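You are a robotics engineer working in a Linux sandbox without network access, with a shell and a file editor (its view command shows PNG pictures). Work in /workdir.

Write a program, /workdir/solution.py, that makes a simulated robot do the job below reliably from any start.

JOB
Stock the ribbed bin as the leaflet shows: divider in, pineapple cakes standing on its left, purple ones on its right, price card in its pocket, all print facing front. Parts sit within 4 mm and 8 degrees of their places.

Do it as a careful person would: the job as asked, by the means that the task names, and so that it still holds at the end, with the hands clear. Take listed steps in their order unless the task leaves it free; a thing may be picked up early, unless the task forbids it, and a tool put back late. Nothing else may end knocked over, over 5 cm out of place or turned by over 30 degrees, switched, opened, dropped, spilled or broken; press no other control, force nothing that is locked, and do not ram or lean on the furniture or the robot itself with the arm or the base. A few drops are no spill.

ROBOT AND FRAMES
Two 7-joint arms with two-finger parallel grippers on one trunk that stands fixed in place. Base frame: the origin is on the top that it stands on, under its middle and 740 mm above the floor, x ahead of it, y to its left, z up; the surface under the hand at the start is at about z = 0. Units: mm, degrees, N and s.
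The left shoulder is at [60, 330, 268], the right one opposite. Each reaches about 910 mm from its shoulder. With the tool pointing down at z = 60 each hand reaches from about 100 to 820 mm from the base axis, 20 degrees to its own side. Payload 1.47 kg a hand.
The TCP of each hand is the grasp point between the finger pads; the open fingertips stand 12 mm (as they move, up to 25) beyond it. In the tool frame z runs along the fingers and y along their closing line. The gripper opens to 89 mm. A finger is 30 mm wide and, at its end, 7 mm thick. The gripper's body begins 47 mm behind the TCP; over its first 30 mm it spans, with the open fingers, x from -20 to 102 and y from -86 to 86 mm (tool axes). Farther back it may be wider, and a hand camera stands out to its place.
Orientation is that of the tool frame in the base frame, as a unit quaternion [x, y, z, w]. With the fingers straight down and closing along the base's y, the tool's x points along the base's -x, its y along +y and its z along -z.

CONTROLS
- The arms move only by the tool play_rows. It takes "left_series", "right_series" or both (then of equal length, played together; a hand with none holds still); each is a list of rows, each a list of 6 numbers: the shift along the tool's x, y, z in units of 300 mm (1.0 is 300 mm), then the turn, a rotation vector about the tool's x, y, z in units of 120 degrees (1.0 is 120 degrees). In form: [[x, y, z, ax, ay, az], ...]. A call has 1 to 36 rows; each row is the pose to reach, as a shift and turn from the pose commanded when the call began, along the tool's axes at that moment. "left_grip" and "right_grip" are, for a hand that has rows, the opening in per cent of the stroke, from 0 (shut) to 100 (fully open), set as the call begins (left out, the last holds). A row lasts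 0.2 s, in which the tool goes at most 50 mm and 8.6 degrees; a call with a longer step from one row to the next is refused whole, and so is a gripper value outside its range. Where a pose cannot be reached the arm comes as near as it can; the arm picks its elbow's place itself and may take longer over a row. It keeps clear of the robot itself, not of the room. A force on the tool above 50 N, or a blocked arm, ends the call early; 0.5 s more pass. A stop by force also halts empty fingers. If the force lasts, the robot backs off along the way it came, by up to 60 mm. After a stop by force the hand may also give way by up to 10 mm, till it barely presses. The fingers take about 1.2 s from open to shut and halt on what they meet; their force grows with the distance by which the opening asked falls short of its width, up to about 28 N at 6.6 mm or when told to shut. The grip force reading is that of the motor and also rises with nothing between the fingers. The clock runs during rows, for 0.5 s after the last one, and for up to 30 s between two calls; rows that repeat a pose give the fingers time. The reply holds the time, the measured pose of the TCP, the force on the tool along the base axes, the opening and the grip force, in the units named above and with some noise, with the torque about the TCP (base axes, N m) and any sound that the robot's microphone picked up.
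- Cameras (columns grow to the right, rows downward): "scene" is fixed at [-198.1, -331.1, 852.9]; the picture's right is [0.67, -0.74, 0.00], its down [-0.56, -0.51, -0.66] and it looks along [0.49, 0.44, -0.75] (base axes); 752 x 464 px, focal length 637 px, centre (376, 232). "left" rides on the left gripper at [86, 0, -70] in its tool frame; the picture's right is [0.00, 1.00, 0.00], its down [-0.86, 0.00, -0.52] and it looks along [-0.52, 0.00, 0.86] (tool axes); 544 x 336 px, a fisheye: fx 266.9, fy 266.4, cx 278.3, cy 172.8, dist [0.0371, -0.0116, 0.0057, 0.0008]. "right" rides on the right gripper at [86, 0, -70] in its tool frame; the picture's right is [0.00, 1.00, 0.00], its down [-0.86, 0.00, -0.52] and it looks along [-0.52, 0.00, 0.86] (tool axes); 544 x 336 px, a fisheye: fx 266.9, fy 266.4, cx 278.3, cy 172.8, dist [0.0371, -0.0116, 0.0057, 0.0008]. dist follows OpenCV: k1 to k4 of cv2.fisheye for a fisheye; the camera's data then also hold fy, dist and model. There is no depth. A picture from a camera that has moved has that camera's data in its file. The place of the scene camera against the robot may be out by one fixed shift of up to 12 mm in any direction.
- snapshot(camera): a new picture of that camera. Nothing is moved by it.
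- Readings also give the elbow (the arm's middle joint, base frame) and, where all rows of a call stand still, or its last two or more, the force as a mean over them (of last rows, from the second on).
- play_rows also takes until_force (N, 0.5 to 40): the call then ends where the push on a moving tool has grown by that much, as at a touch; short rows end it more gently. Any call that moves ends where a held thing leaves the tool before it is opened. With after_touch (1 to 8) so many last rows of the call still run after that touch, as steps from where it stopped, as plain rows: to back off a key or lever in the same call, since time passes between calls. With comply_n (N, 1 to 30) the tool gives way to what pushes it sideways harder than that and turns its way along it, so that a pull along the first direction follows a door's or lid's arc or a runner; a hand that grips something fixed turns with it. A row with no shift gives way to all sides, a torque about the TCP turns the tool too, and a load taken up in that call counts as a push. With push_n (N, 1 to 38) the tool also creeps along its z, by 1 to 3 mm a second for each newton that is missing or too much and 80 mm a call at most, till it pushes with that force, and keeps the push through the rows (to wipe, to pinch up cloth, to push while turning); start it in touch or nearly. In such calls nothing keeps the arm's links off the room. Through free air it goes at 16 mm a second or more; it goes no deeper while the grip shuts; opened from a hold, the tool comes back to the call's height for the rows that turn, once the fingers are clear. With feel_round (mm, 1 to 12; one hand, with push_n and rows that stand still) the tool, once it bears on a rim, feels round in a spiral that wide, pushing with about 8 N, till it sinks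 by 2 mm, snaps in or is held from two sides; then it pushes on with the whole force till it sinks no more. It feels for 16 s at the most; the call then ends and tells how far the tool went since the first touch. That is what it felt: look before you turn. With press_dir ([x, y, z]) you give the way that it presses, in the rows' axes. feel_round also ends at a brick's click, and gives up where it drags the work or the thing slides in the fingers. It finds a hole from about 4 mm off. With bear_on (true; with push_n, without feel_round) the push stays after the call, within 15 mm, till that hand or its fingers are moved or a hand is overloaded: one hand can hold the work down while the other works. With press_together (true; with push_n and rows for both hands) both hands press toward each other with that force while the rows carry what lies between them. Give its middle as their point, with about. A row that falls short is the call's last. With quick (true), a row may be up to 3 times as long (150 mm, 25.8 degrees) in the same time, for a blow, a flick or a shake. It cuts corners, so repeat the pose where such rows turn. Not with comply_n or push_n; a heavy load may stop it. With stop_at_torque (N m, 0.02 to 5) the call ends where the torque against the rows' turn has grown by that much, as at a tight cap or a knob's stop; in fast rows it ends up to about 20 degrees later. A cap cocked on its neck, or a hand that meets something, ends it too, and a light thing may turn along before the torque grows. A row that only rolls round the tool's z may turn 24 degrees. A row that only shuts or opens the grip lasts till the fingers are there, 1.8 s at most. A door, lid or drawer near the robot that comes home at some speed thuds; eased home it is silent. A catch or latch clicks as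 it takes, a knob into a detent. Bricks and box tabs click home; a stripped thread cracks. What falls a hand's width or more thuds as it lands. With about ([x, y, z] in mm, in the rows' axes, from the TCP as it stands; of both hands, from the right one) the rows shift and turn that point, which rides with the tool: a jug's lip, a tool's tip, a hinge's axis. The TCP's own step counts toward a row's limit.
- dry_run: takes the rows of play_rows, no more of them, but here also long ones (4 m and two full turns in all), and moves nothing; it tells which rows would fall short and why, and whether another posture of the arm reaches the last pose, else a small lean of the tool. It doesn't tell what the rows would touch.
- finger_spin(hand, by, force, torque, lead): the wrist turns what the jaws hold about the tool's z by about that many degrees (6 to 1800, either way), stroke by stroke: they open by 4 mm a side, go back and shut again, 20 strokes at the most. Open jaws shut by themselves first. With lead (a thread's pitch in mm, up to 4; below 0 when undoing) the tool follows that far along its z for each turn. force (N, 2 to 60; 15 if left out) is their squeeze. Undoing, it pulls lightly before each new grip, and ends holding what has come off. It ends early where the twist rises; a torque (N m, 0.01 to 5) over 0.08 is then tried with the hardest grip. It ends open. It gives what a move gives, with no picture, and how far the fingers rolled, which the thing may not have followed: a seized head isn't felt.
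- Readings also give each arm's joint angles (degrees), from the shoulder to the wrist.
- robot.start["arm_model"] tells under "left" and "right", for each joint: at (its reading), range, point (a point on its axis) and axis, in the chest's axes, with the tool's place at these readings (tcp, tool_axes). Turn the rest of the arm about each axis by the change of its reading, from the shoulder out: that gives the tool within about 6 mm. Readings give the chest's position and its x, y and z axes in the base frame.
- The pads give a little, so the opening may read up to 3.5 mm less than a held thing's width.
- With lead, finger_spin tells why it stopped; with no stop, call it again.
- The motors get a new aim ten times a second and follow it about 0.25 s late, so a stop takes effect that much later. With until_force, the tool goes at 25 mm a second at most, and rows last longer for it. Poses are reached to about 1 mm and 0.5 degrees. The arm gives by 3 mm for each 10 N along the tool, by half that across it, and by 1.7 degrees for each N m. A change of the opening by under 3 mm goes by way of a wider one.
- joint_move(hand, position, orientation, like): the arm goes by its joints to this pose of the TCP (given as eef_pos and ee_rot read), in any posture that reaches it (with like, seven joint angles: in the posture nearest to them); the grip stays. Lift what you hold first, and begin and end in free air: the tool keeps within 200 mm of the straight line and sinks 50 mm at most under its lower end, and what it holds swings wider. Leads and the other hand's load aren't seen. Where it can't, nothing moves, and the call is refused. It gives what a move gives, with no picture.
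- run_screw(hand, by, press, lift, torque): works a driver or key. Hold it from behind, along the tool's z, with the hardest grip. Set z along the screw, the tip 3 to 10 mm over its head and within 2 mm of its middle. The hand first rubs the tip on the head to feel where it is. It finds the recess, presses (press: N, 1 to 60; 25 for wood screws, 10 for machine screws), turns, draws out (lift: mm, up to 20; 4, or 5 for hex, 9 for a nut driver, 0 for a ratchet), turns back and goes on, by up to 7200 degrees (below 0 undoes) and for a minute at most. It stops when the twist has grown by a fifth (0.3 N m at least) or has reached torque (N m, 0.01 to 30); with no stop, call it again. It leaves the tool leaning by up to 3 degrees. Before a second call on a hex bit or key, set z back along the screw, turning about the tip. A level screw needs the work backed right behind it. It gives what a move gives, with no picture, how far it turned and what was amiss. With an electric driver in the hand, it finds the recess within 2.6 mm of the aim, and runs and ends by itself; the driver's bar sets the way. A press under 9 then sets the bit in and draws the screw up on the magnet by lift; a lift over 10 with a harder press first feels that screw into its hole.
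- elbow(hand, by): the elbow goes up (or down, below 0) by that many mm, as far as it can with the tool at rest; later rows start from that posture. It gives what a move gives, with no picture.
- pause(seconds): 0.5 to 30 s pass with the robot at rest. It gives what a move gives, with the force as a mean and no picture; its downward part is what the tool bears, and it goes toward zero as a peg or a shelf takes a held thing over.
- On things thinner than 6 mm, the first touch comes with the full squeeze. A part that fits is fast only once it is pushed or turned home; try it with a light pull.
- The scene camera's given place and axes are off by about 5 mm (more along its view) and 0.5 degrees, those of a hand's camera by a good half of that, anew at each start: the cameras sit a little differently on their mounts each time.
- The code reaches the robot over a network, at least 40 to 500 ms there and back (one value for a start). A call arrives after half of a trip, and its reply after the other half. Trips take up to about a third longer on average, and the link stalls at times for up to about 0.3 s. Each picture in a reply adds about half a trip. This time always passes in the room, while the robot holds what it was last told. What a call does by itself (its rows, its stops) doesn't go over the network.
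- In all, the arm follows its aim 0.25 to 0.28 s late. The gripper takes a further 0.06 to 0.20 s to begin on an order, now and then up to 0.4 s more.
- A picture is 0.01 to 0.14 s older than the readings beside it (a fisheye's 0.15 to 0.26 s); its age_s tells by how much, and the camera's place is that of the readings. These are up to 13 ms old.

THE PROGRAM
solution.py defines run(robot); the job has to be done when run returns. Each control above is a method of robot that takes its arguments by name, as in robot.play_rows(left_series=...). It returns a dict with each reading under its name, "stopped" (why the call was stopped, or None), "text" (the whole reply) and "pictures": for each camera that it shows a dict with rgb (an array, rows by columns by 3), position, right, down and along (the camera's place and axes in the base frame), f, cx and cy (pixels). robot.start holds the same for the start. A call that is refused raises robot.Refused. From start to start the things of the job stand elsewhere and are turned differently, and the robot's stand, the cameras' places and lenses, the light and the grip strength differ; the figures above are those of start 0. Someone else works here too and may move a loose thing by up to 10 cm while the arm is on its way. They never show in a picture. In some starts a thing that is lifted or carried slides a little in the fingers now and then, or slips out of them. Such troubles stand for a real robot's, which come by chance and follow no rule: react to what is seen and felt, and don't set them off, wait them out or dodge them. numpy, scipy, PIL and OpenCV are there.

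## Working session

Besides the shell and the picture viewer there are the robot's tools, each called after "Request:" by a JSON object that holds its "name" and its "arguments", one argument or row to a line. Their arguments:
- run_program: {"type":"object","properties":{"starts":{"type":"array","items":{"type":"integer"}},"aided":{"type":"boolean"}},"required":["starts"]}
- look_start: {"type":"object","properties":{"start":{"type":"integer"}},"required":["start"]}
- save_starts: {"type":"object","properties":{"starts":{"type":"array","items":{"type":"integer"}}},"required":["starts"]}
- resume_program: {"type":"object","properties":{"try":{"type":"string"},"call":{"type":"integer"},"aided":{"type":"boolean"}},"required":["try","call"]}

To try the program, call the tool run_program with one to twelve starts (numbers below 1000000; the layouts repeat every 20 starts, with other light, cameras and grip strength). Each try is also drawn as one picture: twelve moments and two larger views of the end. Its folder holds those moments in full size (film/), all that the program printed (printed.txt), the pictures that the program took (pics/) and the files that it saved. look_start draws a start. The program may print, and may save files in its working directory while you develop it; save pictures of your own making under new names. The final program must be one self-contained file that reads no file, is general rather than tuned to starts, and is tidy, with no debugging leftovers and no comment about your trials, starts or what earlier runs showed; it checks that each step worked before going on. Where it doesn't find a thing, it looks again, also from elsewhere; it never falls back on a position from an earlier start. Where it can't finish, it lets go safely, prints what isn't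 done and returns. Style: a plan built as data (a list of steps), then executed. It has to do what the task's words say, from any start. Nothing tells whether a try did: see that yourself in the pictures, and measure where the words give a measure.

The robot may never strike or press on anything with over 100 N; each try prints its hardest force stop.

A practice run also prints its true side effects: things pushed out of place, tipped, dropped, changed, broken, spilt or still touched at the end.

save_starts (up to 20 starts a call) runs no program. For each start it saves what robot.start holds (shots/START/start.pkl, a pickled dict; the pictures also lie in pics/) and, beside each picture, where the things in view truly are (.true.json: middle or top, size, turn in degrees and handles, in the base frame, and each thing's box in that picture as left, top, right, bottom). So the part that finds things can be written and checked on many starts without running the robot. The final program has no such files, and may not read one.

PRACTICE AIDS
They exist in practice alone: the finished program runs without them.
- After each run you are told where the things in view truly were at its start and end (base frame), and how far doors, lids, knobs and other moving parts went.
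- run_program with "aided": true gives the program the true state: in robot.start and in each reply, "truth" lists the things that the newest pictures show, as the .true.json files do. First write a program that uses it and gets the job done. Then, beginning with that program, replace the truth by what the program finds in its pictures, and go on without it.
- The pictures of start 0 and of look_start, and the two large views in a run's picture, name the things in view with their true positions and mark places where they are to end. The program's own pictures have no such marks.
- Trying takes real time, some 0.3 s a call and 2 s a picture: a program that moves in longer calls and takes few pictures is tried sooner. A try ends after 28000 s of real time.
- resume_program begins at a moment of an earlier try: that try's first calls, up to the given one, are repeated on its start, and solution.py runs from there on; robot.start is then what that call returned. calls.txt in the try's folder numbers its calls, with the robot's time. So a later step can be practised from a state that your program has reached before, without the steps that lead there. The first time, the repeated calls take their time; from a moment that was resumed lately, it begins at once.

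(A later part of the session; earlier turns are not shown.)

```bash
cd /workdir/src; wc -l p[1-9].py; cat p5.py p6.py
```

```text
  210 p1.py
  213 p2.py
  269 p3.py
  122 p4.py
  130 p5.py
  366 p6.py
  287 p7.py
   13 p8.py
 1610 total


# ---------------------------------------------------------------- the arms

HOVER = 185.0       # height of the TCP at which an empty hand travels and looks
CLEAR = 130.0       # height at which the lower edge of a part is carried


class Arm:
    """One arm with its gripper and camera."""

    def __init__(self, robot, hand):
        self.robot, self.hand, self.reply = robot, hand, robot.start
        self.side = 1 if hand == 'left' else -1
        self.shoulder = np.array([60.0, 330.0 * self.side])
        self.rest = tool(310, 560, 270, -140) if hand == 'left' else tool(370, -450, 270, 160)
        self.aim, self.lens, self.opening = self.pose, Lens(), self.gap

    @property
    def pose(self):
        pose = frame(*self.reply[self.hand + '_eef_pos'])
        pose[:3, :3] = Rotation.from_quat(self.reply[self.hand + '_ee_rot']).as_matrix()
        return pose

    @property
    def gap(self):
        return self.reply[self.hand + '_finger_gap']

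    @property
    def force(self):
        return np.array(self.reply[self.hand + '_wrist_force'])

    def bearing(self, pose):
        """The direction of the wrist from the shoulder."""
        return heading(carry(pose, [0, 0, -250])[:2] - self.shoulder)

    def roll(self, pose):
        """How far the last joint has to be turned from its middle."""
        return wrap(self.bearing(pose) - yaw_of(pose) - 180)

    def crowding(self, pose):
        """By how much a pose brings the hand too near a pillar of the robot, or too far from its shoulder."""
        tcp, wrist, camera = carry(pose, [(0, 0, 0), (0, 0, -250), (100, 0, -60)])[:, :2]
        own, other, span = self.shoulder, self.shoulder * [1, -1], np.linalg.norm
        return sum(max(0, lack) for lack in (
            188 - span(wrist - own), 100 - span(camera - own), 228 - span(wrist - other), 170 - span(camera - other),
            210 - span(tcp - other), span(tcp - own) - 740))

    def rows(self, poses):
        return [(between(self.aim, pose) / [300, 300, 300, 120, 120, 120]).tolist() for pose in poses]

    def can_reach(self, poses, any_posture=False):
        text = self.robot.dry_run(**{self.hand + '_series': self.rows(poses)})['text']
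        return 'fall short' not in text or (any_posture and 'another posture' in text)

    def move(self, way, pace=40, gap=None, touch=None, press=None, ease=False):
        """Go through the poses in straight lines, up to a touch or pressing down if so told. True on arrival."""
        poses, start = [], self.aim
        for pose in way:
            step = between(start, pose)
            count = int(np.ceil(max(np.linalg.norm(step[:3]) / pace, np.linalg.norm(step[3:]) / 6, 1)))
            poses += [start @ twist(step * k / count) for k in range(1, count + 1)]
            start = pose
        if ease:
            poses[-1:] = [start @ twist(-step / count * left) for left in (0.35, 0.12, 0.03, 0)]
        options = {name: force for name, force in (('until_force', touch), ('push_n', press)) if force}
        if gap is not None:
            self.opening = gap
            options[self.hand + '_grip'] = float(min(gap / 0.888, 100))
        for done in range(0, len(poses), 36):
            batch = poses[done:done + 36]
            self.reply = self.robot.play_rows(**{self.hand + '_series': self.rows(batch)}, **options)
            if self.reply['stopped'] or 'out of reach' in self.reply['text']:
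                self.aim = self.pose
                if 'changed' in (self.reply['stopped'] or ''):
                    self.aim[:3, :3] = batch[-1][:3, :3]
                return False
            self.aim = batch[-1].copy()
        return True

    def grip(self, gap):
        self.move([self.aim], gap=gap)

    def feel(self):
        """Press down lightly and feel round for an opening."""
        self.reply = self.robot.play_rows(**{self.hand + '_series': [[0] * 6] * 2}, push_n=5, feel_round=3,
                                          press_dir=(-self.aim[2, :3]).tolist())
        self.aim = self.pose

    def rise(self, height, pace=20):
        return self.move([at_height(self.aim, max(height, self.aim[2, 3]))], pace, ease=True)

    def travel(self, pose):
        """Go to a pose in free air, elbow up. True on arrival."""
        like = [-self.side * self.bearing(pose), -25, 0, 140, 0, 65, -self.side * self.roll(pose)]
        try:
            self.reply = self.robot.joint_move(hand=self.hand, position=pose[:3, 3].tolist(),
                                               orientation=Rotation.from_matrix(pose[:3, :3]).as_quat().tolist(),
                                               like=[float(angle) for angle in like])
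        except self.robot.Refused:
            way = self.arc(pose)
            return self.can_reach(way) and self.move(way, ease=True)
        self.aim = self.pose if self.reply['stopped'] else pose.copy()
        return not self.reply['stopped']

    def arc(self, goal):
        """Poses on a way round the shoulder that doesn't wind up the last joint."""
        def polar(pose):
            out = pose[:2, 3] - self.shoulder
            return np.array([heading(out), np.linalg.norm(out), pose[2, 3],
                             self.bearing(pose) - self.roll(pose) - 180, np.degrees(np.arcsin(pose[2, 0]))])

        way = np.linspace(polar(self.aim), polar(goal), 7)[1:-1]
        return [tool(*self.shoulder + frame(yaw=angle)[:2, 0] * radius, *rest) for angle, radius, *rest in way] + [goal]

    def look(self, gap=None):
        """A picture, taken once the arm and the fingers have come to rest."""
        self.move([self.aim] * 2, gap=gap)
        return View(self.robot.snapshot(camera=self.hand)['pictures'][self.hand], self.lens)

    def look_from(self, poses, gap=None):
        """A picture from the first of the poses that is roomy and can be reached, or None."""
        for pose in sorted(poses, key=self.crowding)[:3]:
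            if self.travel(pose):
                return self.look(gap)
        return None

    def over(self, spot, height, turn, lean, aside=0.0):
        """The pose over a spot at which the camera is turned that far from pointing away from the shoulder."""
        return tool(*spot[:2], height, heading(spot[:2] - self.shoulder) + turn - 180, lean) @ frame(y=aside)


# ---------------------------------------------------------------- the job

class Trouble(Exception):
    """The job cannot go on."""


@dataclass(frozen=True, eq=False)
class Step:
    """One part to be put in the bin."""
    text: str
    name: str
    seat: np.ndarray


PLAN = [
    Step('divider in its guides', 'divider', Bin.guides),
    *[Step(f'{name} cake in slot {round(slot[0, 3] / PITCH) + 3} from the front', name, slot)
      for name, column in CAKES.items() for slot in Bin.slots if slot[1, 3] == column],
    Step('price card in its pocket', 'card', Bin.pocket),
]


@dataclass(frozen=True, eq=False)
class Hold:
    """One way to hold a part: the arm, and the pose of its tool in the part's frame."""
    arm: Arm
    grasp: np.ndarray

    def cost(self, source, goal):
        poses = source @ self.grasp, goal @ self.grasp
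        return (5 * tilt_of(self.grasp) + max(abs(self.arm.roll(pose)) for pose in poses)
                + sum(20 * self.arm.crowding(pose) + weight * np.linalg.norm(pose[:2, 3] - self.arm.shoulder)
                      for pose, weight in zip(poses, (0.4, 0.1))))


class Job:
    """The arms, what is known of the things on the table, and the moves that put a part in its place."""

    def __init__(self, robot):
        self.arms = [Arm(robot, 'right'), Arm(robot, 'left')]
        self.arm = None
        self.parts = []
        self.bin = Bin(self.parts)
        self.trays = [Tray('blue', self.parts), Tray('brown', self.parts)]
        self.holders = [self.bin] + self.trays
        self.holds = {name: [Hold(arm, tool(0, offset, kind.grip + lean / 5, yaw, lean)) for arm in self.arms
                             for yaw in (90, -90) for lean in kind.leans for offset in kind.offsets]
                      for name, kind in KINDS.items()}
        self.attempts, self.barred = Counter(), set()

    def use(self, arm):
        """Work with this arm from now on, the other one standing aside."""
        for other in self.arms:
            if other is not arm and self.arm in (None, other):
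                other.rise(HOVER)
                if not other.travel(other.rest):
                    raise Trouble(f'the {other.hand} arm cannot get out of the way')
        self.arm = arm

    def nearest_arm(self, spot):
        return min(self.arms, key=lambda arm: np.linalg.norm(spot[:2] - arm.shoulder))

    # ------------------------------------------------------------ looking

    def survey(self):
        """Find the bin, learn how the cameras sit, and find the trays and what is in them."""
        for arm in self.arms:
            self.use(arm)
            spot = np.array([330, 110 + 290 * arm.side])
            view = arm.look_from([tool(*spot, 290, 180, 25)], gap=88)
            if self.bin.pose is None:
                self.locate(self.bin)
            self.calibrate()
            for tray in self.trays:
                pose = tray.seek(view, spot, 150) if view and tray.pose is None else None
                if pose is not None:
                    tray.pose = pose
                    tray.orient([view])
                    self.study(tray)
        for holder in self.trays * 2:
            if holder.pose is None or self.missing():
                self.study(holder, thorough=True)
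        if self.missing():
            raise Trouble('not found: ' + ', '.join(self.missing()))

    def missing(self):
        """The names of the parts that are needed but not known to be anywhere."""
        names = [step.name for step in PLAN]
        return [name for name in KINDS for _ in range(names.count(name) - len(self.known(name)))]

    def known(self, name):
        return [part for part in self.parts if part.name == name and part.holder]

    def locate(self, holder, held=None):
        """Look for a bin or tray from high up: round its last place, then all over the table."""
        spots = [np.array([330, y]) for y in (80, -150, 300, -330, 480)]
        if holder.pose is not None:
            spots = [holder.pose[:2, 3] + shift for shift in ((0, 0), (60, 80), (60, -80))] + spots
        for spot in spots:
            if not held and self.arm.crowding(tool(*spot, 0, 180)) > 0:
                self.use(self.nearest_arm(spot))
            poses = [self.arm.over(spot, 280, turn, 25) for turn in (0, 60, -60)]
            view = self.arm.look_from(poses, gap=None if held else 88)
            pose = view and holder.seek(view, spot, 170, self.in_hand(held))
            if pose is not None:
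                known, holder.pose = holder.pose is not None, levelled(pose)
                if not known:
                    holder.orient([view])
                return
        raise Trouble(f'the {holder.name} is not to be seen')

    def calibrate(self):
        """Look at the empty bin from several sides to learn how this arm's camera sits, and where the pocket is."""
        arm, seen = self.arm, []
        for turn, lean, aside in 2 * [(0, 20, 0), (85, 10, 45), (-85, 5, -45), (40, 10, -45), (-40, 10, 45)]:
            spot = self.bin.pose[:3, 3]
            view = arm.look_from([arm.over(spot, 205, turn, lean, shift) for shift in (aside, 0, -aside)])
            pose = view and self.bin.seek(view, spot, 130)
            if pose is None:
                continue
            self.bin.pose = levelled(pose)
            seen = [entry for entry in seen if distance(entry[1], pose) < 15] + [(view, pose)]
            views, poses = zip(*seen)
            if len(seen) >= 3 and self.bin.calibrate(views, poses) > 0.55:
                if self.bin.orient(views) or arm is not self.arms[0]:
                    return
        raise Trouble('the bin cannot be made out')

    def study(self, holder, thorough=False):
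        """Look into a bin or tray from towards both its ends, and note what stands in it."""
        if holder.pose is None:
            self.locate(holder)
        self.use(self.arm if holder is self.bin else self.nearest_arm(holder.pose[:3, 3]))
        for _ in range(3):
            yaws = [-90, 90] if thorough else [-90]
            if holder is self.bin and not thorough:
                yaws = [min((-90, 90), key=lambda yaw: abs(self.arm.roll(holder.pose @ tool(0, 0, 200, yaw))))]
            views = []
            for yaw, end in itertools.product(yaws, (-1, 1)):
                poses = [holder.pose @ tool(end * x, holder.middle, 200, yaw) for x in (66, 44, 22, 0)]
                view = self.arm.look_from(poses, gap=88)
                views += [view] if view else []
            if views and all([holder.follow(view) for view in views]):
                holder.take_stock(views)
                return
            self.locate(holder)
        raise Trouble(f'the {holder.name} cannot be made out')

    def in_hand(self, held):
        """The solid that the hand carries, where it hangs."""
        if not held:
            return []
        part, hold = held
        return [(part.kind.solid, self.arm.aim @ np.linalg.inv(hold.grasp))]

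    def measure(self, part, view):
        """Bring the pose of the part and its holder up to date. False if the view doesn't bear them out."""
        if not part.holder.follow(view):
            return False
        if part.name in CAKES:
            offset = cake_offset(view, part.name, part.pose)
            if offset is None or colour_at(view, part.name, part.pose @ frame(y=offset)) < 0.6:
                return False
            part.seat, part.measured = part.seat @ frame(y=offset * (abs(offset) > 1.3)), True
        return True

    # ------------------------------------------------------------ choosing

    def goal(self, part, seat):
        """The seat, turned round for the divider if that saves turning it."""
        turn = wrap(yaw_of(self.bin.pose @ seat) - yaw_of(part.pose))
        return seat @ HALF_TURN if part.name == 'divider' and abs(turn) > 90 else seat

    def stands_at(self, part, seat):
        """Whether the part has been seen to stand at this seat of the bin, print to the front."""
        if part.holder is not self.bin or (part.name in CAKES and not part.measured):
            return False
        off = between(self.goal(part, seat), part.seat)
        return np.linalg.norm(off[:3]) < (2.1 if part.name in CAKES else 4) and np.linalg.norm(off[3:]) < 6

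    def steps_left(self):
        return [step for step in PLAN if not any(self.stands_at(part, step.seat) for part in self.known(step.name))]

    def best_hold(self, part, seat):
        """The cost of the best hold for taking the part to this seat of the bin, and that hold."""
        goal = self.bin.pose @ self.goal(part, seat)
        return min(((hold.cost(part.pose, goal) + 1e5 * ((part, hold) in self.barred), hold)
                    for hold in self.holds[part.name]), key=first)

    def choose(self, step):
        """The part for this step, such that the parts that are left suit the places that are left."""
        there = self.bin.part_at(step.seat)
        if there and there.name == step.name:
            return there
        parts = [part for part in self.known(step.name)
                 if not any(self.stands_at(part, other.seat) for other in PLAN if other.name == step.name)]
        if not parts:
            raise Trouble(f'no {step.name} is to be found')
        steps = [other for other in self.steps_left() if other.name == step.name][:len(parts)]
        costs = [[self.best_hold(part, other.seat)[0] for part in parts] for other in steps]
        return parts[linear_sum_assignment(costs)[1][0]]

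    # ------------------------------------------------------------ handling

    def attempt(self, step):
        """Take a part to the step's seat and look at the result. What is known afterwards tells how far that went."""
        self.attempts[step] += 1
        if self.attempts[step] > 8:
            raise Trouble(f'the {step.name} does not go in')
        part = self.choose(step)
        seat, (_, hold) = self.goal(part, step.seat), self.best_hold(part, step.seat)
        if self.hover(part, hold) and not self.stands_at(part, seat) and self.pick(part, hold, self.bin.pose @ seat):
            self.deliver(part, hold, seat)

    def deliver(self, part, hold, seat):
        """Put the part that the fingers have closed on into the bin, or else back, and see where it is."""
        source = part.holder, part.seat
        held = replace(hold, grasp=hold.grasp.copy())
        held.grasp[1, 3] = local(part.pose, self.arm.pose[:3, 3])[1]
        part.holder, part.measured = None, False
        blocked = not self.place(part, held, self.bin, seat) and self.holding(part)
        if blocked:
            print(f'The {part.name} did not go in and is put back.')
            self.barred.add((part, hold))
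            self.place(part, held, *source)
            self.set_down()
        elif part.holder is None:
            print(f'The {part.name} slipped out of the fingers.')
        if part.holder is None:
            self.recount([source[0], self.bin])
        elif part.name not in CAKES or not self.measure(part, self.arm.look()):
            self.review(part.holder)
        if blocked:
            self.locate(self.bin)
            self.review(self.bin)

    def review(self, holder):
        """Take stock of a holder anew, and go after whatever has gone missing from it."""
        self.study(holder)
        self.recount([])

    def recount(self, holders):
        """Get back a part that has gone missing near the hand, or look for it, first in the given holders."""
        spot = self.arm.aim[:3, 3]
        self.arm.rise(HOVER)
        for name in self.missing():
            if name in CAKES:
                Rescue(self, name).run(spot)
        for holder in dict.fromkeys(holders + self.holders):
            if self.missing():
                self.study(holder)
        if self.missing():
            raise Trouble('lost: ' + ', '.join(self.missing()))

    def holding(self, part):
        return part.kind.widths[0] < self.arm.gap < part.kind.widths[1] and self.arm.opening == 0

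    def hover(self, part, hold):
        """Bring the open hand over a part and look at it. False if it is out of reach or not where it was."""
        self.use(hold.arm)
        if not self.arm.travel(at_height(part.pose @ hold.grasp, HOVER)):
            self.barred.add((part, hold))
            return False
        if not self.measure(part, self.arm.look(gap=part.kind.opening)):
            self.review(part.holder)
            return False
        return True

    def pick(self, part, hold, goal):
        """Close the fingers on the part under the hand. False if that didn't work, with the hand free again."""
        arm, holder, kind = self.arm, part.holder, part.kind
        grasp = part.pose @ hold.grasp
        if not (arm.can_reach([grasp]) and arm.can_reach([goal @ hold.grasp], any_posture=True)):
            self.barred.add((part, hold))
            return False
        grasp = at_height(grasp, self.lowest(holder, part.seat, grasp[2, 3]))
        arm.move([at_height(grasp, arm.aim[2, 3] - 10), raised(grasp, 40)], pace=25, ease=True)
        arm.move([grasp], pace=5, touch=6)
        if part.name in CAKES and 3 < arm.pose[2, 3] - grasp[2, 3] < 20:
            # The backs of the fingers have caught on the packs beside it: ease those apart.
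            arm.move([at_height(grasp, arm.pose[2, 3] + 4)], gap=46)
            arm.grip(32)
            arm.move([grasp], pace=4, touch=6)
        if arm.pose[2, 3] - grasp[2, 3] < 10:
            arm.grip(0)
            if self.holding(part):
                return True
            arm.grip(kind.opening)
        arm.rise(HOVER)
        self.review(holder)
        return False

    def lowest(self, holder, seat, height):
        """The height down to which the TCP may go: next to the bin's back wall the fingers have little room."""
        return max(height, 86) if holder is self.bin and seat[0, 3] > 80 else height

    def place(self, part, hold, holder, seat):
        """Carry the held part to a seat, lower it in and let go. False if it was lost or doesn't go in."""
        arm, home = self.arm, holder.pose @ seat @ hold.grasp
        height = CLEAR + part.kind.middle + hold.grasp[2, 3]
        if part.name in CAKES and np.linalg.norm(between(arm.aim, home)) < 25:
            above = arm.aim[2, 3] + 4
            arm.move([at_height(arm.aim, above), at_height(home, above)], pace=4, ease=True)
            if self.lower(part, hold, holder, seat, [home]):
                return True
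        if not self.bring(part, hold, holder, seat, height):
            return False
        way = [holder.pose @ frame(x, 0, z) @ seat @ hold.grasp for x, z in self.entry(part, holder)]
        arm.move([at_height(way[0], height - 8)], pace=10, ease=True)
        return self.holding(part) and self.lower(part, hold, holder, seat, way)

    def entry(self, part, holder):
        """The way in, as offsets along the holder and up. The divider is lined up against the back wall first."""
        if part.name == 'divider' and holder is self.bin:
            return [(-8, 86), (6, 84), (4.8, 80)]
        return [(0, 20)]

    def bring(self, part, hold, holder, seat, height):
        """Carry the held part over a seat and see where the holder is now. False if that fails or the part is lost."""
        arm = self.arm
        for _ in range(3):
            arm.rise(height)
            if not (self.holding(part) and arm.travel(at_height(holder.pose @ seat @ hold.grasp, height))):
                return False
            view = arm.look()
            if not self.holding(part):
                return False
            if holder.follow(view, self.in_hand((part, hold))):
                return True
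            self.locate(holder, (part, hold))
        return False

    def lower(self, part, hold, holder, seat, way):
        """Lower the held part along the way, and let go if it comes to stand at about the right height."""
        arm, home = self.arm, (holder.pose @ seat @ hold.grasp)[2, 3]
        bottom = self.lowest(holder, seat, home - 8)
        way = [pose for pose in way if bottom < pose[2, 3] < arm.aim[2, 3]] + [at_height(way[-1], bottom)]
        touched = not arm.move(way, pace=5, touch=5)
        for _ in range(2):
            if part.name == 'card' and self.holding(part) and 8 < arm.pose[2, 3] - home < 26:
                arm.feel()
                touched = not arm.move([at_height(arm.aim, bottom)], pace=5, touch=5)
        if not (self.holding(part) and (touched or part.name in CAKES) and arm.pose[2, 3] - home < part.kind.sag):
            return False
        arm.grip(part.kind.opening + 0.5 if part.name in CAKES else 12)
        part.holder, part.seat = holder, seat
        arm.rise(HOVER)
        return True

    def set_down(self):
        """If the hand holds something, lower it until it touches, and let go."""
        arm = self.arm
        if arm and arm.opening == 0 and arm.gap > 0.8:
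            arm.move([at_height(arm.aim, 40)], pace=5, touch=4)
            arm.grip(arm.gap + 8)
            arm.rise(HOVER)

    def withdraw(self):
        """Let go gently and take both hands out of the way."""
        self.set_down()
        for arm in self.arms:
            arm.rise(HOVER)
            if arm is self.arm:
                arm.travel(arm.rest)
```

```bash
cd /workdir/src; cat ev.py; cat calls.py; ls /workdir/ /workdir/tries 2>/dev/null | head -60; cat spy.py
```

```text
exec(open('/workdir/src/lib2.py').read())
for d in sorted(glob.glob(f'/workdir/runs/{sys.argv[1]}*')):
    V=views(d.split('/')[-1]); v=[v for v in V if v.truth and any('ribbed' in t['name'] for t in v.truth)][-1]; B=tbin(v); out=[]
    for st in PLAN:
        c=[t for t in v.truth if st.name in t['name']]
        if not c: out.append('none'); continue
        o=min((local(B@st.seat,t['centre']) for t in c),key=np.linalg.norm); out.append('%.0f,%.0f'%tuple(o[:2])+('!' if np.linalg.norm(o)>3 else ''))
    print(d.split('/')[-1],' '.join(out))
exec(open('/workdir/src/lib2.py').read())
L=log(sys.argv[1]); a,b=int(sys.argv[2]),int(sys.argv[3])
for k,(name,tag,kw,r) in list(enumerate(L))[a:b]:
    h=kw.get('hand') or kw.get('camera') or ('left' if 'left_series' in kw else 'right')
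    if name=='snapshot': print(k,tag,'snap',h); continue
    if 'refused' in r or name=='dry_run': print(k,tag,name,(r.get('refused') or r['text'])[:100]); continue
    R=Rotation.from_quat(r[h+'_ee_rot']).as_matrix()
    print(k,tag[-28:],h[0],'t%.0f'%r['time'],r[h+'_eef_pos'],'yaw %.0f'%(wrap(heading(R[:,1])-90)),'F',r[h+'_wrist_force'],'gap',r[h+'_finger_gap'],(r['stopped'] or '')[11:75],[l[:70] for l in r['text'].split('\n') if 'sound' in l or 'heard' in l] or '')
/workdir/:
dev
pics
runs
shots
solution.py
src
src_v1
src_v2
src_v3
src_v4
start0
v


# ================================================================ development only
import pickle as _pickle, sys as _sys, traceback as _tb, time as _time
_run = run
class _Spy:
    def __init__(s, robot): s._r, s.log, s.start, s.Refused = robot, [('start', '', {}, robot.start)], robot.start, robot.Refused
    def __getattr__(s, name):
        def call(**kw):
            f, tag = _sys._getframe(1), []
            while f.f_code.co_name not in ('run', '<module>'): tag.insert(0, f.f_code.co_name); f = f.f_back
            tag = '.'.join(t for t in tag if t not in ('attempt', 'deliver', 'g', '<genexpr>', '<listcomp>', 'survey'))
            try: r = getattr(s._r, name)(**kw)
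            except s.Refused as e:
                s.log.append((name, tag, kw, {'refused': str(e)})); print('   #%d %s REFUSED %s' % (len(s.log) - 1, tag, str(e)[:90])); raise
            s.log.append((name, tag, kw, r)); n = len(s.log) - 1
            if name == 'dry_run':
                if 'fall short' in r['text']: print('   #%d %s %s' % (n, tag, r['text'][:190]))
            elif name != 'snapshot':
                h = kw.get('hand') or ('left' if 'left_series' in kw else 'right'); st = r['stopped'] or ''
                if st and 'changed' not in st or 'feel_round' in kw or 'out of reach' in r['text']: print('   #%d %s t=%.0f at %s STOP %s %s' % (n, tag, r['time'], r[h + '_eef_pos'], st[:70], [l[:120] for l in r['text'].split('\n') if 'out of reach' in l]))
            return r
        return call
def _trace(cls, name, text):
    f = getattr(cls, name)
    def g(*a, **k):
        r = f(*a, **k); t = text(r, *a)
        if t: print('   ', t)
        return r
    setattr(cls, name, g)
def _p(pose): return np.round([*pose[:3, 3], yaw_of(pose)], 1).tolist()
_trace(Holder, 'take_stock', lambda r, h, v: 'stock %s %s: ' % (h.name, _p(h.pose)) + ' '.join('%s%s(%.0f,%.1f|%.1f)' % (p.name[:2], "'" * int(abs(yaw_of(p.seat)) > 135), *p.seat[:2, 3], p.certainty) for p in h.parts))
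_trace(Bin, 'calibrate', lambda r, h, v, p: 'cal %d %.2f %s %s' % (len(v), r, _p(h.pose), np.round(v[0].lens.mount, 1).tolist()))
_trace(Holder, 'follow', lambda r, h, *a: not r and 'LOST SIGHT of ' + h.name)
_trace(Job, 'pick', lambda r, j, p, h, g: 'pick %s %s %s %.0f %.0f -> %s gap %.1f t=%.0f' % (p.name, p.holder and _p(p.pose), h.arm.hand, yaw_of(h.grasp), tilt_of(h.grasp), r, h.arm.gap, h.arm.reply['time']))
_trace(Job, 'measure', lambda r, j, p, v: (not r or abs(abs(p.seat[1, 3]) - (54 if p.holder is j.bin else 35)) > .1 and p.name in CAKES) and 'measure %s %s %s' % (p.name, r, _p(p.seat)))
def run(robot):
    spy = _Spy(robot)
    try: _run(spy)
    except Exception: _tb.print_exc(file=_sys.stdout)
    finally:
        _pickle.dump(spy.log, open('log.pkl', 'wb')); print('calls', len(spy.log)); print(' ' * 2300)
def _q(P): return '%s n%s top%s' % (P[:3, 3].round().astype(int).tolist(), P[:3, 0].round(2).tolist(), P[:3, 2].round(2).tolist())
def _g(G): return 'None' if G is None else 'at%s z%s y%s x%s' % (G[:3, 3].round().astype(int).tolist(), *[G[:3, i].round(2).tolist() for i in (2, 1, 0)])
_trace(Sighting, 'find', lambda r, s, *a: 'sight %d views %s score %.0f' % (len(s.views), _q(r[0]), r[1]))
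_trace(Rescue, 'slotted', lambda r, *a: r and 'slotted in ' + r.name)
_trace(Rescue, 'inspect', lambda r, s: 'inspect ' + _g(r))
_trace(Rescue, 'hand_over', lambda r, s, g: 'handed %s gap %.1f' % (_g(r), s.job.arm.gap))
_trace(Rescue, 'stand_up', lambda r, s: 'stood in %s t=%.0f' % (r and r.name, s.job.arm.reply['time']))
def _state(rescue, views, args):
    job = rescue.job
    return dict(name=rescue.part.name, args=args, holders={h.name: h.pose for h in job.holders},
                parts=[(p.name, p.holder.name, p.seat, p.measured) for p in job.parts if p.holder],
                views=[(v.picture, v.lens.table, np.array(v.lens.mount)) for v in views],
                arm=job.arm.hand, reply={k: v for k, v in job.arm.reply.items() if k != 'pictures'})
_cases, _sighting = [], Rescue.sighting
def _keep(rescue, views, *args):
    c = _state(rescue, views, args); log = rescue.job.arm.robot.log
    c['truth'] = next((e[3]['truth'] for e in log[::-1] if e[3].get('truth')), None); c['call'] = len(log) - 1
    _cases.append(c); _pickle.dump(_cases, open('cases.pkl', 'wb')); return _sighting(rescue, views, *args)
Rescue.sighting = _keep
_trace(Rescue, 'take', lambda r, s, arm, way, gap: r and 'take %s %s tilt %.0f gap %d -> gap %.1f t=%.0f' % (arm.hand, _p(way[1]), tilt_of(way[1]), gap, arm.gap, arm.reply['time']))
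_trace(Rescue, 'slide', lambda r, s, arm, way, end: r and 'slide %s %s -> %s tilt %.0f' % (arm.hand, _p(way[0]), _p(way[-1]), tilt_of(way[0])))
_trace(Rescue, 'choices', lambda r, s, P: 'choices rooms %s' % [round(float(c[0]), 1) for c in r] + (' ' + _g(np.linalg.inv(P) @ r[0][2][1]) if r else ''))
```

```bash
cd /workdir/src; cat p1.py p2.py
```

```text
"""Stock the ribbed bin: divider, pineapple cakes, purple cakes, price card.

Lengths are in mm, angles in degrees, and poses are 4 x 4 matrices. The frame of a part has x through
its thickness (the print faces -x), y along its length and z up. The frame of the bin lies under the
middle of its ribs, with x from the card pocket to the back wall and y to its left.
"""
import itertools
from collections import Counter
from dataclasses import dataclass, replace
from functools import cache, cached_property
from operator import itemgetter

import cv2
import numpy as np
from scipy.ndimage import map_coordinates
from scipy.optimize import least_squares, linear_sum_assignment
from scipy.spatial.transform import Rotation

first = itemgetter(0)


# ---------------------------------------------------------------- poses

def frame(x=0.0, y=0.0, z=0.0, yaw=0.0, pitch=0.0, roll=0.0):
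    pose = np.eye(4)
    pose[:3, :3] = Rotation.from_euler('ZYX', [yaw, pitch, roll], degrees=True).as_matrix()
    pose[:3, 3] = x, y, z
    return pose


def twist(steps):
    """The pose of a shift (three numbers) and a rotation vector (three more), or an array of such poses."""
    steps = np.array(steps, float)
    poses = np.tile(np.eye(4), (*steps.shape[:-1], 1, 1))
    poses.reshape(-1, 4, 4)[:, :3, :3] = Rotation.from_rotvec(steps.reshape(-1, 6)[:, 3:], degrees=True).as_matrix()
    poses[..., :3, 3] = steps[..., :3]
    return poses


def between(a, b):
    """The shift and rotation vector that lead from pose a to pose b, along the axes of a."""
    step = np.linalg.inv(a) @ b
    return np.r_[step[:3, 3], Rotation.from_matrix(step[:3, :3]).as_rotvec(degrees=True)]


def carry(pose, points):
    return np.asarray(points, float) @ pose[:3, :3].T + pose[:3, 3]


def carry_all(poses, points):
    return points @ poses[..., :3, :3].swapaxes(-1, -2) + poses[..., None, :3, 3]


def local(pose, points):
    return (np.asarray(points, float) - pose[:3, 3]) @ pose[:3, :3]


def at_height(pose, z):
    moved = pose.copy()
    moved[2, 3] = z
    return moved


def raised(pose, by):
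    return at_height(pose, pose[2, 3] + by)


def levelled(pose):
    return frame(*pose[:2, 3], 0, yaw_of(pose))


def distance(a, b):
    return np.linalg.norm(a[:3, 3] - b[:3, 3])


def tool(x, y, z, yaw, lean=0.0):
    """A tool pointing down. At yaw 0 its camera is towards -x; the lean tips its wrist away from the camera."""
    return frame(x, y, z, yaw, 180 + lean)


def wrap(angle):
    return (angle + 180) % 360 - 180


def heading(vector):
    return np.degrees(np.arctan2(vector[1], vector[0]))


def tilt_of(pose):
    """How far a tool is from pointing down."""
    return np.degrees(np.arccos(np.clip(-pose[2, 2], -1, 1)))


def yaw_of(pose):
    return wrap(heading(pose[:, 1]) - 90)


# ---------------------------------------------------------------- shapes

class Prism:
    """A convex outline in x and z, drawn out along y, with points along its edges."""

    def __init__(self, outline, length, spacing=5.0):
        outline = cv2.convexHull(np.float32(outline))[:, 0].astype(float)
        count = len(outline)
        right = np.insert(outline, 1, -length / 2, axis=1)
        left = np.insert(outline, 1, length / 2, axis=1)
        sides = np.cross([0, 1, 0], np.roll(right, -1, 0) - right)
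        normals = np.vstack([sides / np.linalg.norm(sides, axis=1, keepdims=True), [0, -1, 0], [0, 1, 0]])
        self.corners = np.vstack([right, left])
        self.normals, self.reach = normals, (self.corners @ normals.T).max(0)
        samples = []
        for i in range(count):
            j = (i + 1) % count
            for a, b, faces in ((right[i], left[i], [(i - 1) % count, i]), (right[i], right[j], [i, count]),
                                (left[i], left[j], [i, count + 1])):
                upper, lower = sorted(normals[faces], key=lambda normal: -normal[2])
                span = np.linalg.norm(b - a)
                steps = max(1, int(span / spacing))
                samples += [(a + (b - a) * (k + 0.5) / steps, (b - a) / span, upper, lower) for k in range(steps)]
        self.points, self.tangents, self.upper, self.lower = np.array(samples).transpose(1, 0, 2)

    def hides(self, pose, points, eye):
        """Which of the points this solid, standing at the pose, hides from the eye."""
        points = local(pose, points)
        depth = self.reach - 0.15 - points @ self.normals.T
        slope = (local(pose, eye) - points) @ self.normals.T
        crossing = depth / np.where(abs(slope) < 1e-9, 1e-9, slope)
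        enters, leaves = np.where(slope < 0, crossing, 0), np.where(slope >= 0, crossing, 1)
        return enters.max(-1, initial=0) < leaves.min(-1, initial=1)

    def distances(self, pose, points):
        """About how far the points are outside this solid; below zero inside it."""
        return (local(pose, points) @ self.normals.T - self.reach).max(-1)


def clearance(these, those):
    """The room between two lists of (solid, pose); below zero where they overlap."""
    room = []
    for solids, others in ((these, those), (those, these)):
        points = np.concatenate([carry(pose, solid.points) for solid, pose in others])
        room += [solid.distances(pose, points).min() for solid, pose in solids]
    return min(room)


def near(solids, point, reach):
    return [(solid, pose) for solid, pose in solids if solid.distances(pose, point) < reach]


def placed(pose, solids):
    return [(solid, pose @ where) for solid, where in solids]


def box(thickness, length, low, high, spacing=5.0):
    half = thickness / 2
    return Prism([(-half, low), (half, low), (half, high), (-half, high)], length, spacing)


HALF_TURN = frame(yaw=180)
PITCH = 44.0
COLUMN = 54.0
CAKE_RADIUS = 27.3
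RIB = Prism([(-6, 3), (6, 3), (6, 34.3), (2.2, 41.1), (-2.2, 41.1), (-6, 34.3)], 42.7)
RIBS = [frame((k - 2.5) * PITCH, side * COLUMN) for k in range(6) for side in (1, -1)]
GUIDE = box(11, 12, 0, 58)
TRAY = box(270, 200, 0, 11.4, spacing=4)
PILLOW = [(-3, -37), (3, -37), (15, -22), (15, 22), (3, 38), (-3, 38), (-15, 22), (-15, -22)]
PACK = Prism(PILLOW, 98)
PACK_BODY = [(Prism(PILLOW, 56), frame()), (box(4, 96, -37, 37), frame())]
DIVIDER = box(3, 252, -44, 44)
CARD = box(2, 90, -27, 27, spacing=3)


@cache
def hand(gap):
    """The solids of a gripper in its tool frame."""
    inner, tip = gap / 2, 25 - 13 * (gap / 89) ** 2.5
    knuckle = (49 + 0.4 * gap, -44 - 24 * (gap / 89) ** 2)
    finger = Prism(np.add([(0, 0), (7, 0), (12, -9), (12, -42), (0, -42)], (inner, tip)), 32)
    link = Prism([(inner + 2, tip - 42), (inner + 12, tip - 38), knuckle, (45, -85), (30, -50)], 26, spacing=8)
    body = Prism([(-22, -47), (22, -47), (37, -160), (-37, -160)], 102, spacing=12)
    camera = Prism([(-58, -125), (-58, -81), (75, -66), (102, -64), (108, -100), (35, -130)], 38, spacing=12)
    return ([(solid, frame(yaw=yaw)) for solid in (finger, link) for yaw in (90, -90)]
            + [(solid, frame()) for solid in (body, camera, box(90, 90, -330, -160, spacing=30))])


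def bulge(y, z):
    """Half the thickness of a pack at a point of its face."""
    return 14.5 * np.maximum(1 - (abs(y) / 42) ** 3.6, 0) * np.sqrt(np.maximum(1 - (z / 37) ** 2, 0))


@dataclass(frozen=True)
class Kind:
    """How parts of one kind are shaped and handled."""
    solid: Prism
    middle: float       # height of its middle over its lower edge
    grip: float         # height of the TCP over its middle
    widths: tuple       # gaps that the shut fingers may read when they hold it
    opening: float      # gap of the fingers round it
    offsets: tuple      # where along its length it may be held
    leans: tuple        # how far the tool may lean along its length
    sag: float          # how far it may have slid down in the fingers and still count as home when it touches


CAKES = {'pineapple': COLUMN, 'purple': -COLUMN}
KINDS = {
    'divider': Kind(DIVIDER, 44, 26, (1, 6), 22, (0,), (0,), 16),
    'card': Kind(CARD, 27, 28, (0.8, 5), 18, (22, -22), (0, 15, 30), 13),
    **dict.fromkeys(CAKES, Kind(PACK, 37, 30, (24, 34), 33.5, (0,), (0, 15, 30), 22)),
}


# ---------------------------------------------------------------- pictures

def ramp(value, low, high):
    return np.clip((value - low) / (high - low), 0, 1)


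@dataclass
class Lens:
    """What is learnt about one camera: the colour that it gives the table, and how it sits off its mount."""
    table: np.ndarray = None
    mount: tuple = (0.0,) * 6
    known: bool = False


class View:
    """One picture, with the means to project points into it and to tell its colours apart."""

    def __init__(self, picture, lens):
        self.picture, self.lens = picture, lens
        left, _, right = np.linalg.svd(np.array([picture['right'], picture['down'], picture['along']], float).T)
        self.nominal = frame(*picture['position'])
        self.nominal[:3, :3] = left @ right
        self.rgb = picture['rgb'].astype(np.float32)
        if lens.table is None:
            lens.table = self.table_colour()

    def table_colour(self):
        pixels = self.rgb.reshape(-1, 3)
        pixels = pixels[(pixels.min(1) > 30) & (pixels.max(1) < 1.45 * pixels.min(1))]
        colour = np.median(pixels, 0)
        for _ in range(5):
            tint = np.log(pixels / colour)
            tint = abs(tint - tint.mean(1, keepdims=True)).max(1)
            colour = np.median(pixels[tint <= max(0.04, np.percentile(tint, 20))], 0)
        return colour

    @property
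    def pose(self):
        return self.nominal @ twist(self.lens.mount)

    @property
    def eye(self):
        return self.pose[:3, 3]

    def project(self, points):
        picture, ray = self.picture, local(self.pose, points)
        radius = np.hypot(ray[..., 0], ray[..., 1]) + 1e-9
        angle = np.arctan2(radius, ray[..., 2])
        if 'dist' in picture:
            bent = angle * np.polyval([*picture['dist'][::-1], 1], angle ** 2)
        else:
            bent = np.tan(np.minimum(angle, 1.4))
        focal = [picture['f'], picture.get('fy', picture['f'])]
        return ray[..., :2] * (bent / radius)[..., None] * focal + [picture['cx'], picture['cy']]

    def inside(self, pixels, margin=2):
        return ((pixels >= margin) & (pixels <= np.array(self.rgb.shape[1::-1]) - 1 - margin)).all(-1)

    def sample(self, name, points):
        """A map's values where the points show; zero outside the picture."""
        pixels = self.project(points).astype(np.float32)
        flat = pixels.reshape(-1, pixels.shape[-2], 2)
        return cv2.remap(self.maps[name], flat, None, cv2.INTER_LINEAR).reshape(pixels.shape[:-1])

    @cached_property
    def maps(self):
        """Maps of the picture, each high where its namesake shows."""
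        red, green, blue = cv2.split((cv2.GaussianBlur(self.rgb, (0, 0), 0.6) + 2) / self.lens.table.astype(np.float32))
        total = red + green + blue
        warm, cool = (red - green) / total, (blue - (red + green) / 2) / total
        lilac = ((red + blue) / 2 - green) / total
        lit = ramp(np.maximum(red, blue), 0.2, 0.3)
        strength = np.hypot(warm, cool)
        hue = np.degrees(np.arctan2(cool, warm)) + 28 * strength

        def hues(low, high, soft=3):
            return ramp(hue, low - soft, low + soft) * ramp(hue, high + soft, high - soft) * lit

        maps = {
            'light': total / 3,
            'cool': cool * lit,
            'divider edge': red - green,
            'blue edge': (blue - red) * 1.5,
            'brown edge': red - blue,
            'pineapple cake': red - 0.7 * blue,
            'purple cake': 1.5 * red - 1.6 * green + 0.5 * blue,
            'grey': ramp(strength, 0.07, 0.04) * ramp(total, 1.2, 1.6),
            'blue': hues(103, 142) * ramp(strength, 0.03, 0.16),
            'brown': hues(-53, -39) * ramp(strength, 0.04, 0.15) * ramp(strength, 0.31, 0.26),
            'purple': hues(18, 80) * ramp(strength, 0.04, 0.12),
            'pineapple': (hues(-72, -42, 2) * ramp(strength - 0.014 * (hue + 47), 0.22, 0.28)
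                          * ramp(strength, 0.08, 0.14)),
            'divider': hues(-41, -24, 2) * ramp(warm, 0.14, 0.28),
            'card': ramp(lilac, 0.008, 0.018) * ramp(strength, 0.12, 0.08) * ramp(total, 1.6, 2),
            'lime': hues(-108, -84) * ramp(strength, 0.05, 0.15),
            'dark': 1 - lit,
        }
        relief = maps['light'] / cv2.medianBlur((maps['light'] * 100).clip(1, 255).astype(np.uint8), 31) * 100 - 1
        maps['ridge'] = relief.clip(-0.15, 0.15) / 0.15 * maps['grey']
        for tray in ('blue', 'brown'):
            maps[tray + ' tray'] = maps[tray] - maps['grey']
        return {name: values.astype(np.float32) for name, values in maps.items()}


# ---------------------------------------------------------------- finding things

MOUNT_DOUBT = (2, 2, 3, 0.15, 0.15, 0.15)


def search(view, marks, centre, reach, yaws, cell=2.5):
    """Coarse poses of an upright thing, best first. Marks are level patches: (map, z, weight, x, y, dx, dy)."""
    size = int(max(np.hypot(abs(x) + dx / 2, abs(y) + dy / 2) for *_, x, y, dx, dy in marks) / cell) + 1
    steps = np.arange(-size - int(reach / cell), size + int(reach / cell) + 1) * cell
    grid = np.stack(np.meshgrid(steps + centre[0], steps + centre[1]), -1)
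    layers = {key: view.sample(key[0], np.insert(grid, 2, key[1], axis=2)) for key in {mark[:2] for mark in marks}}
    found = []
    for yaw in yaws:
        stencils = {key: np.zeros((2 * size + 1,) * 2, np.float32) for key in layers}
        for name, z, weight, x, y, dx, dy in marks:
            corners = carry(frame(yaw=yaw), [(x + i * dx / 2, y + j * dy / 2, 0)
                                             for i, j in ((-1, -1), (1, -1), (1, 1), (-1, 1))])
            cv2.fillConvexPoly(stencils[name, z], np.int32((corners[:, :2] / cell + size) * 16), weight, shift=4)
        score = sum(cv2.matchTemplate(layers[key], stencils[key], cv2.TM_CCORR) for key in layers)
        _, best, _, (i, j) = cv2.minMaxLoc(score)
        total = sum(abs(stencil).sum() for stencil in stencils.values())
        found.append((best / total, frame(*grid[j + size, i + size], 0, yaw)))
    return sorted(found, key=first, reverse=True)


def edge_points(view, solid, pose):
    """Points on a solid's edges that the view should show, each with a point along and a point inside the edge."""
    sight = local(pose, view.eye) - solid.points
    sight /= np.linalg.norm(sight, axis=1, keepdims=True)
    upper, lower = (sight * solid.upper).sum(1) > 0.03, (sight * solid.lower).sum(1) > 0.03
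    inward = -solid.upper - solid.lower
    shown = upper != lower
    if solid is RIB:
        shown = upper & (solid.upper[:, 2] > 0.1)
        inward = solid.upper * (solid.upper * solid.lower).sum(1, keepdims=True) - solid.lower
    steps = np.stack([np.zeros_like(inward), solid.tangents, inward], 1) / 10
    points = carry(pose, (solid.points[:, None] + steps)[shown])
    return points[view.inside(view.project(points[:, 0]), 4)]


def match_edges(view, name, points, span):
    """Where the map rises most steeply across each edge point: (pixels, normals, weights, usable)."""
    here, along, inner = view.project(points).transpose(1, 0, 2)
    normal = (along - here)[:, ::-1] * [-1, 1]
    normal *= (np.sign((normal * (inner - here)).sum(1)) / np.linalg.norm(normal, axis=1).clip(1e-9))[:, None]
    steps = np.arange(-span - 1, span + 1.01, 0.25)
    across = (here[:, None] + steps[:, None] * normal[:, None]).transpose(2, 0, 1)[::-1]
    profile = map_coordinates(view.maps[name], across, order=1, mode='nearest')
    rise = profile[:, 8:] - profile[:, :-8]
    peak = rise.argmax(1)
    index, rows = peak.clip(1, rise.shape[1] - 2), np.arange(len(peak))
    before, top, after = rise[rows, index - 1], rise[rows, index], rise[rows, index + 1]
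    offset = steps[index + 4] + 0.125 * (before - after) / np.minimum(before - 2 * top + after, -1e-6)
    full = 0.2
    weight = np.where((peak == index) & (top > full / 4), np.minimum(top / full, 1), 0)
    usable = map_coordinates(view.maps['dark'], across, order=1, mode='nearest').max(1) < 0.5
    return here + offset[:, None].clip(-span, span) * normal, normal, weight, usable


def tame(misfit, scale):
    """Misfits, shrunk where they exceed the scale so that stray matches count for little."""
    return np.sign(misfit) * scale * np.sqrt(np.log1p((misfit / scale) ** 2))


def fit_edges(views, solids, pose, slack, blockers=(), fixed=(), spans=(7, 4, 2.5, 1.5), lens=None):
    """Lay a thing's edges onto the views. Returns its pose and the share of edges borne out in both directions.

    solids are (solid, pose in the thing, map); blockers ride with the thing and fixed ones stand in the room.
    slack is the doubt in each of the pose's six freedoms. With a lens, its mount is fitted as well.
    """
    slack = np.array(slack, float)
    free = np.flatnonzero(slack)
    doubt = np.r_[slack[free], MOUNT_DOUBT if lens else []]
    guess = np.r_[np.zeros(len(free)), lens.mount if lens else []]

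    def posed(numbers):
        step = np.zeros(6)
        step[free] = numbers[:len(free)]
        if lens:
            lens.mount = numbers[len(free):]
        return pose @ twist(step)

    def misfit(numbers):
        now = posed(numbers)
        return np.concatenate([((view.project(carry(now, points)) - pixels) * normal).sum(1)
                               for view, points, pixels, normal in matches])

    for span in spans:
        now, matches, weights, axes = posed(guess), [], [], []
        hiding = placed(now, blockers) + list(fixed)
        for view, name in itertools.product(views, sorted({name for *_, name in solids})):
            points = np.concatenate([edge_points(view, solid, now @ where)
                                     for solid, where, its in solids if its == name])
            for solid, where in hiding:
                points = points[~solid.hides(where, points[:, 0], view.eye)]
            pixels, normal, weight, usable = match_edges(view, name, points, span)
            matches.append((view, local(now, points[usable, 0]), pixels[usable], normal[usable]))
            weights.append(weight[usable])
            axes.append(abs((points[usable, 1] - points[usable, 0]) @ now[:3, :3]).argmax(1))
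        weights, axes = np.concatenate(weights), np.concatenate(axes)
        if np.count_nonzero(weights) < 12:
            return pose, 0.0
        scale = 0.15 * span + 0.1
        guess = least_squares(lambda numbers: np.r_[tame(misfit(numbers) * weights, scale), 0.5 * numbers / doubt],
                              guess, x_scale=doubt, xtol=1e-4, ftol=1e-4).x
    borne, main = (abs(misfit(guess)) < 0.8) & (weights > 0), axes == np.bincount(axes).argmax()
    return posed(guess), min(borne[group].sum() / max(group.sum(), 10) for group in (main, ~main))
```

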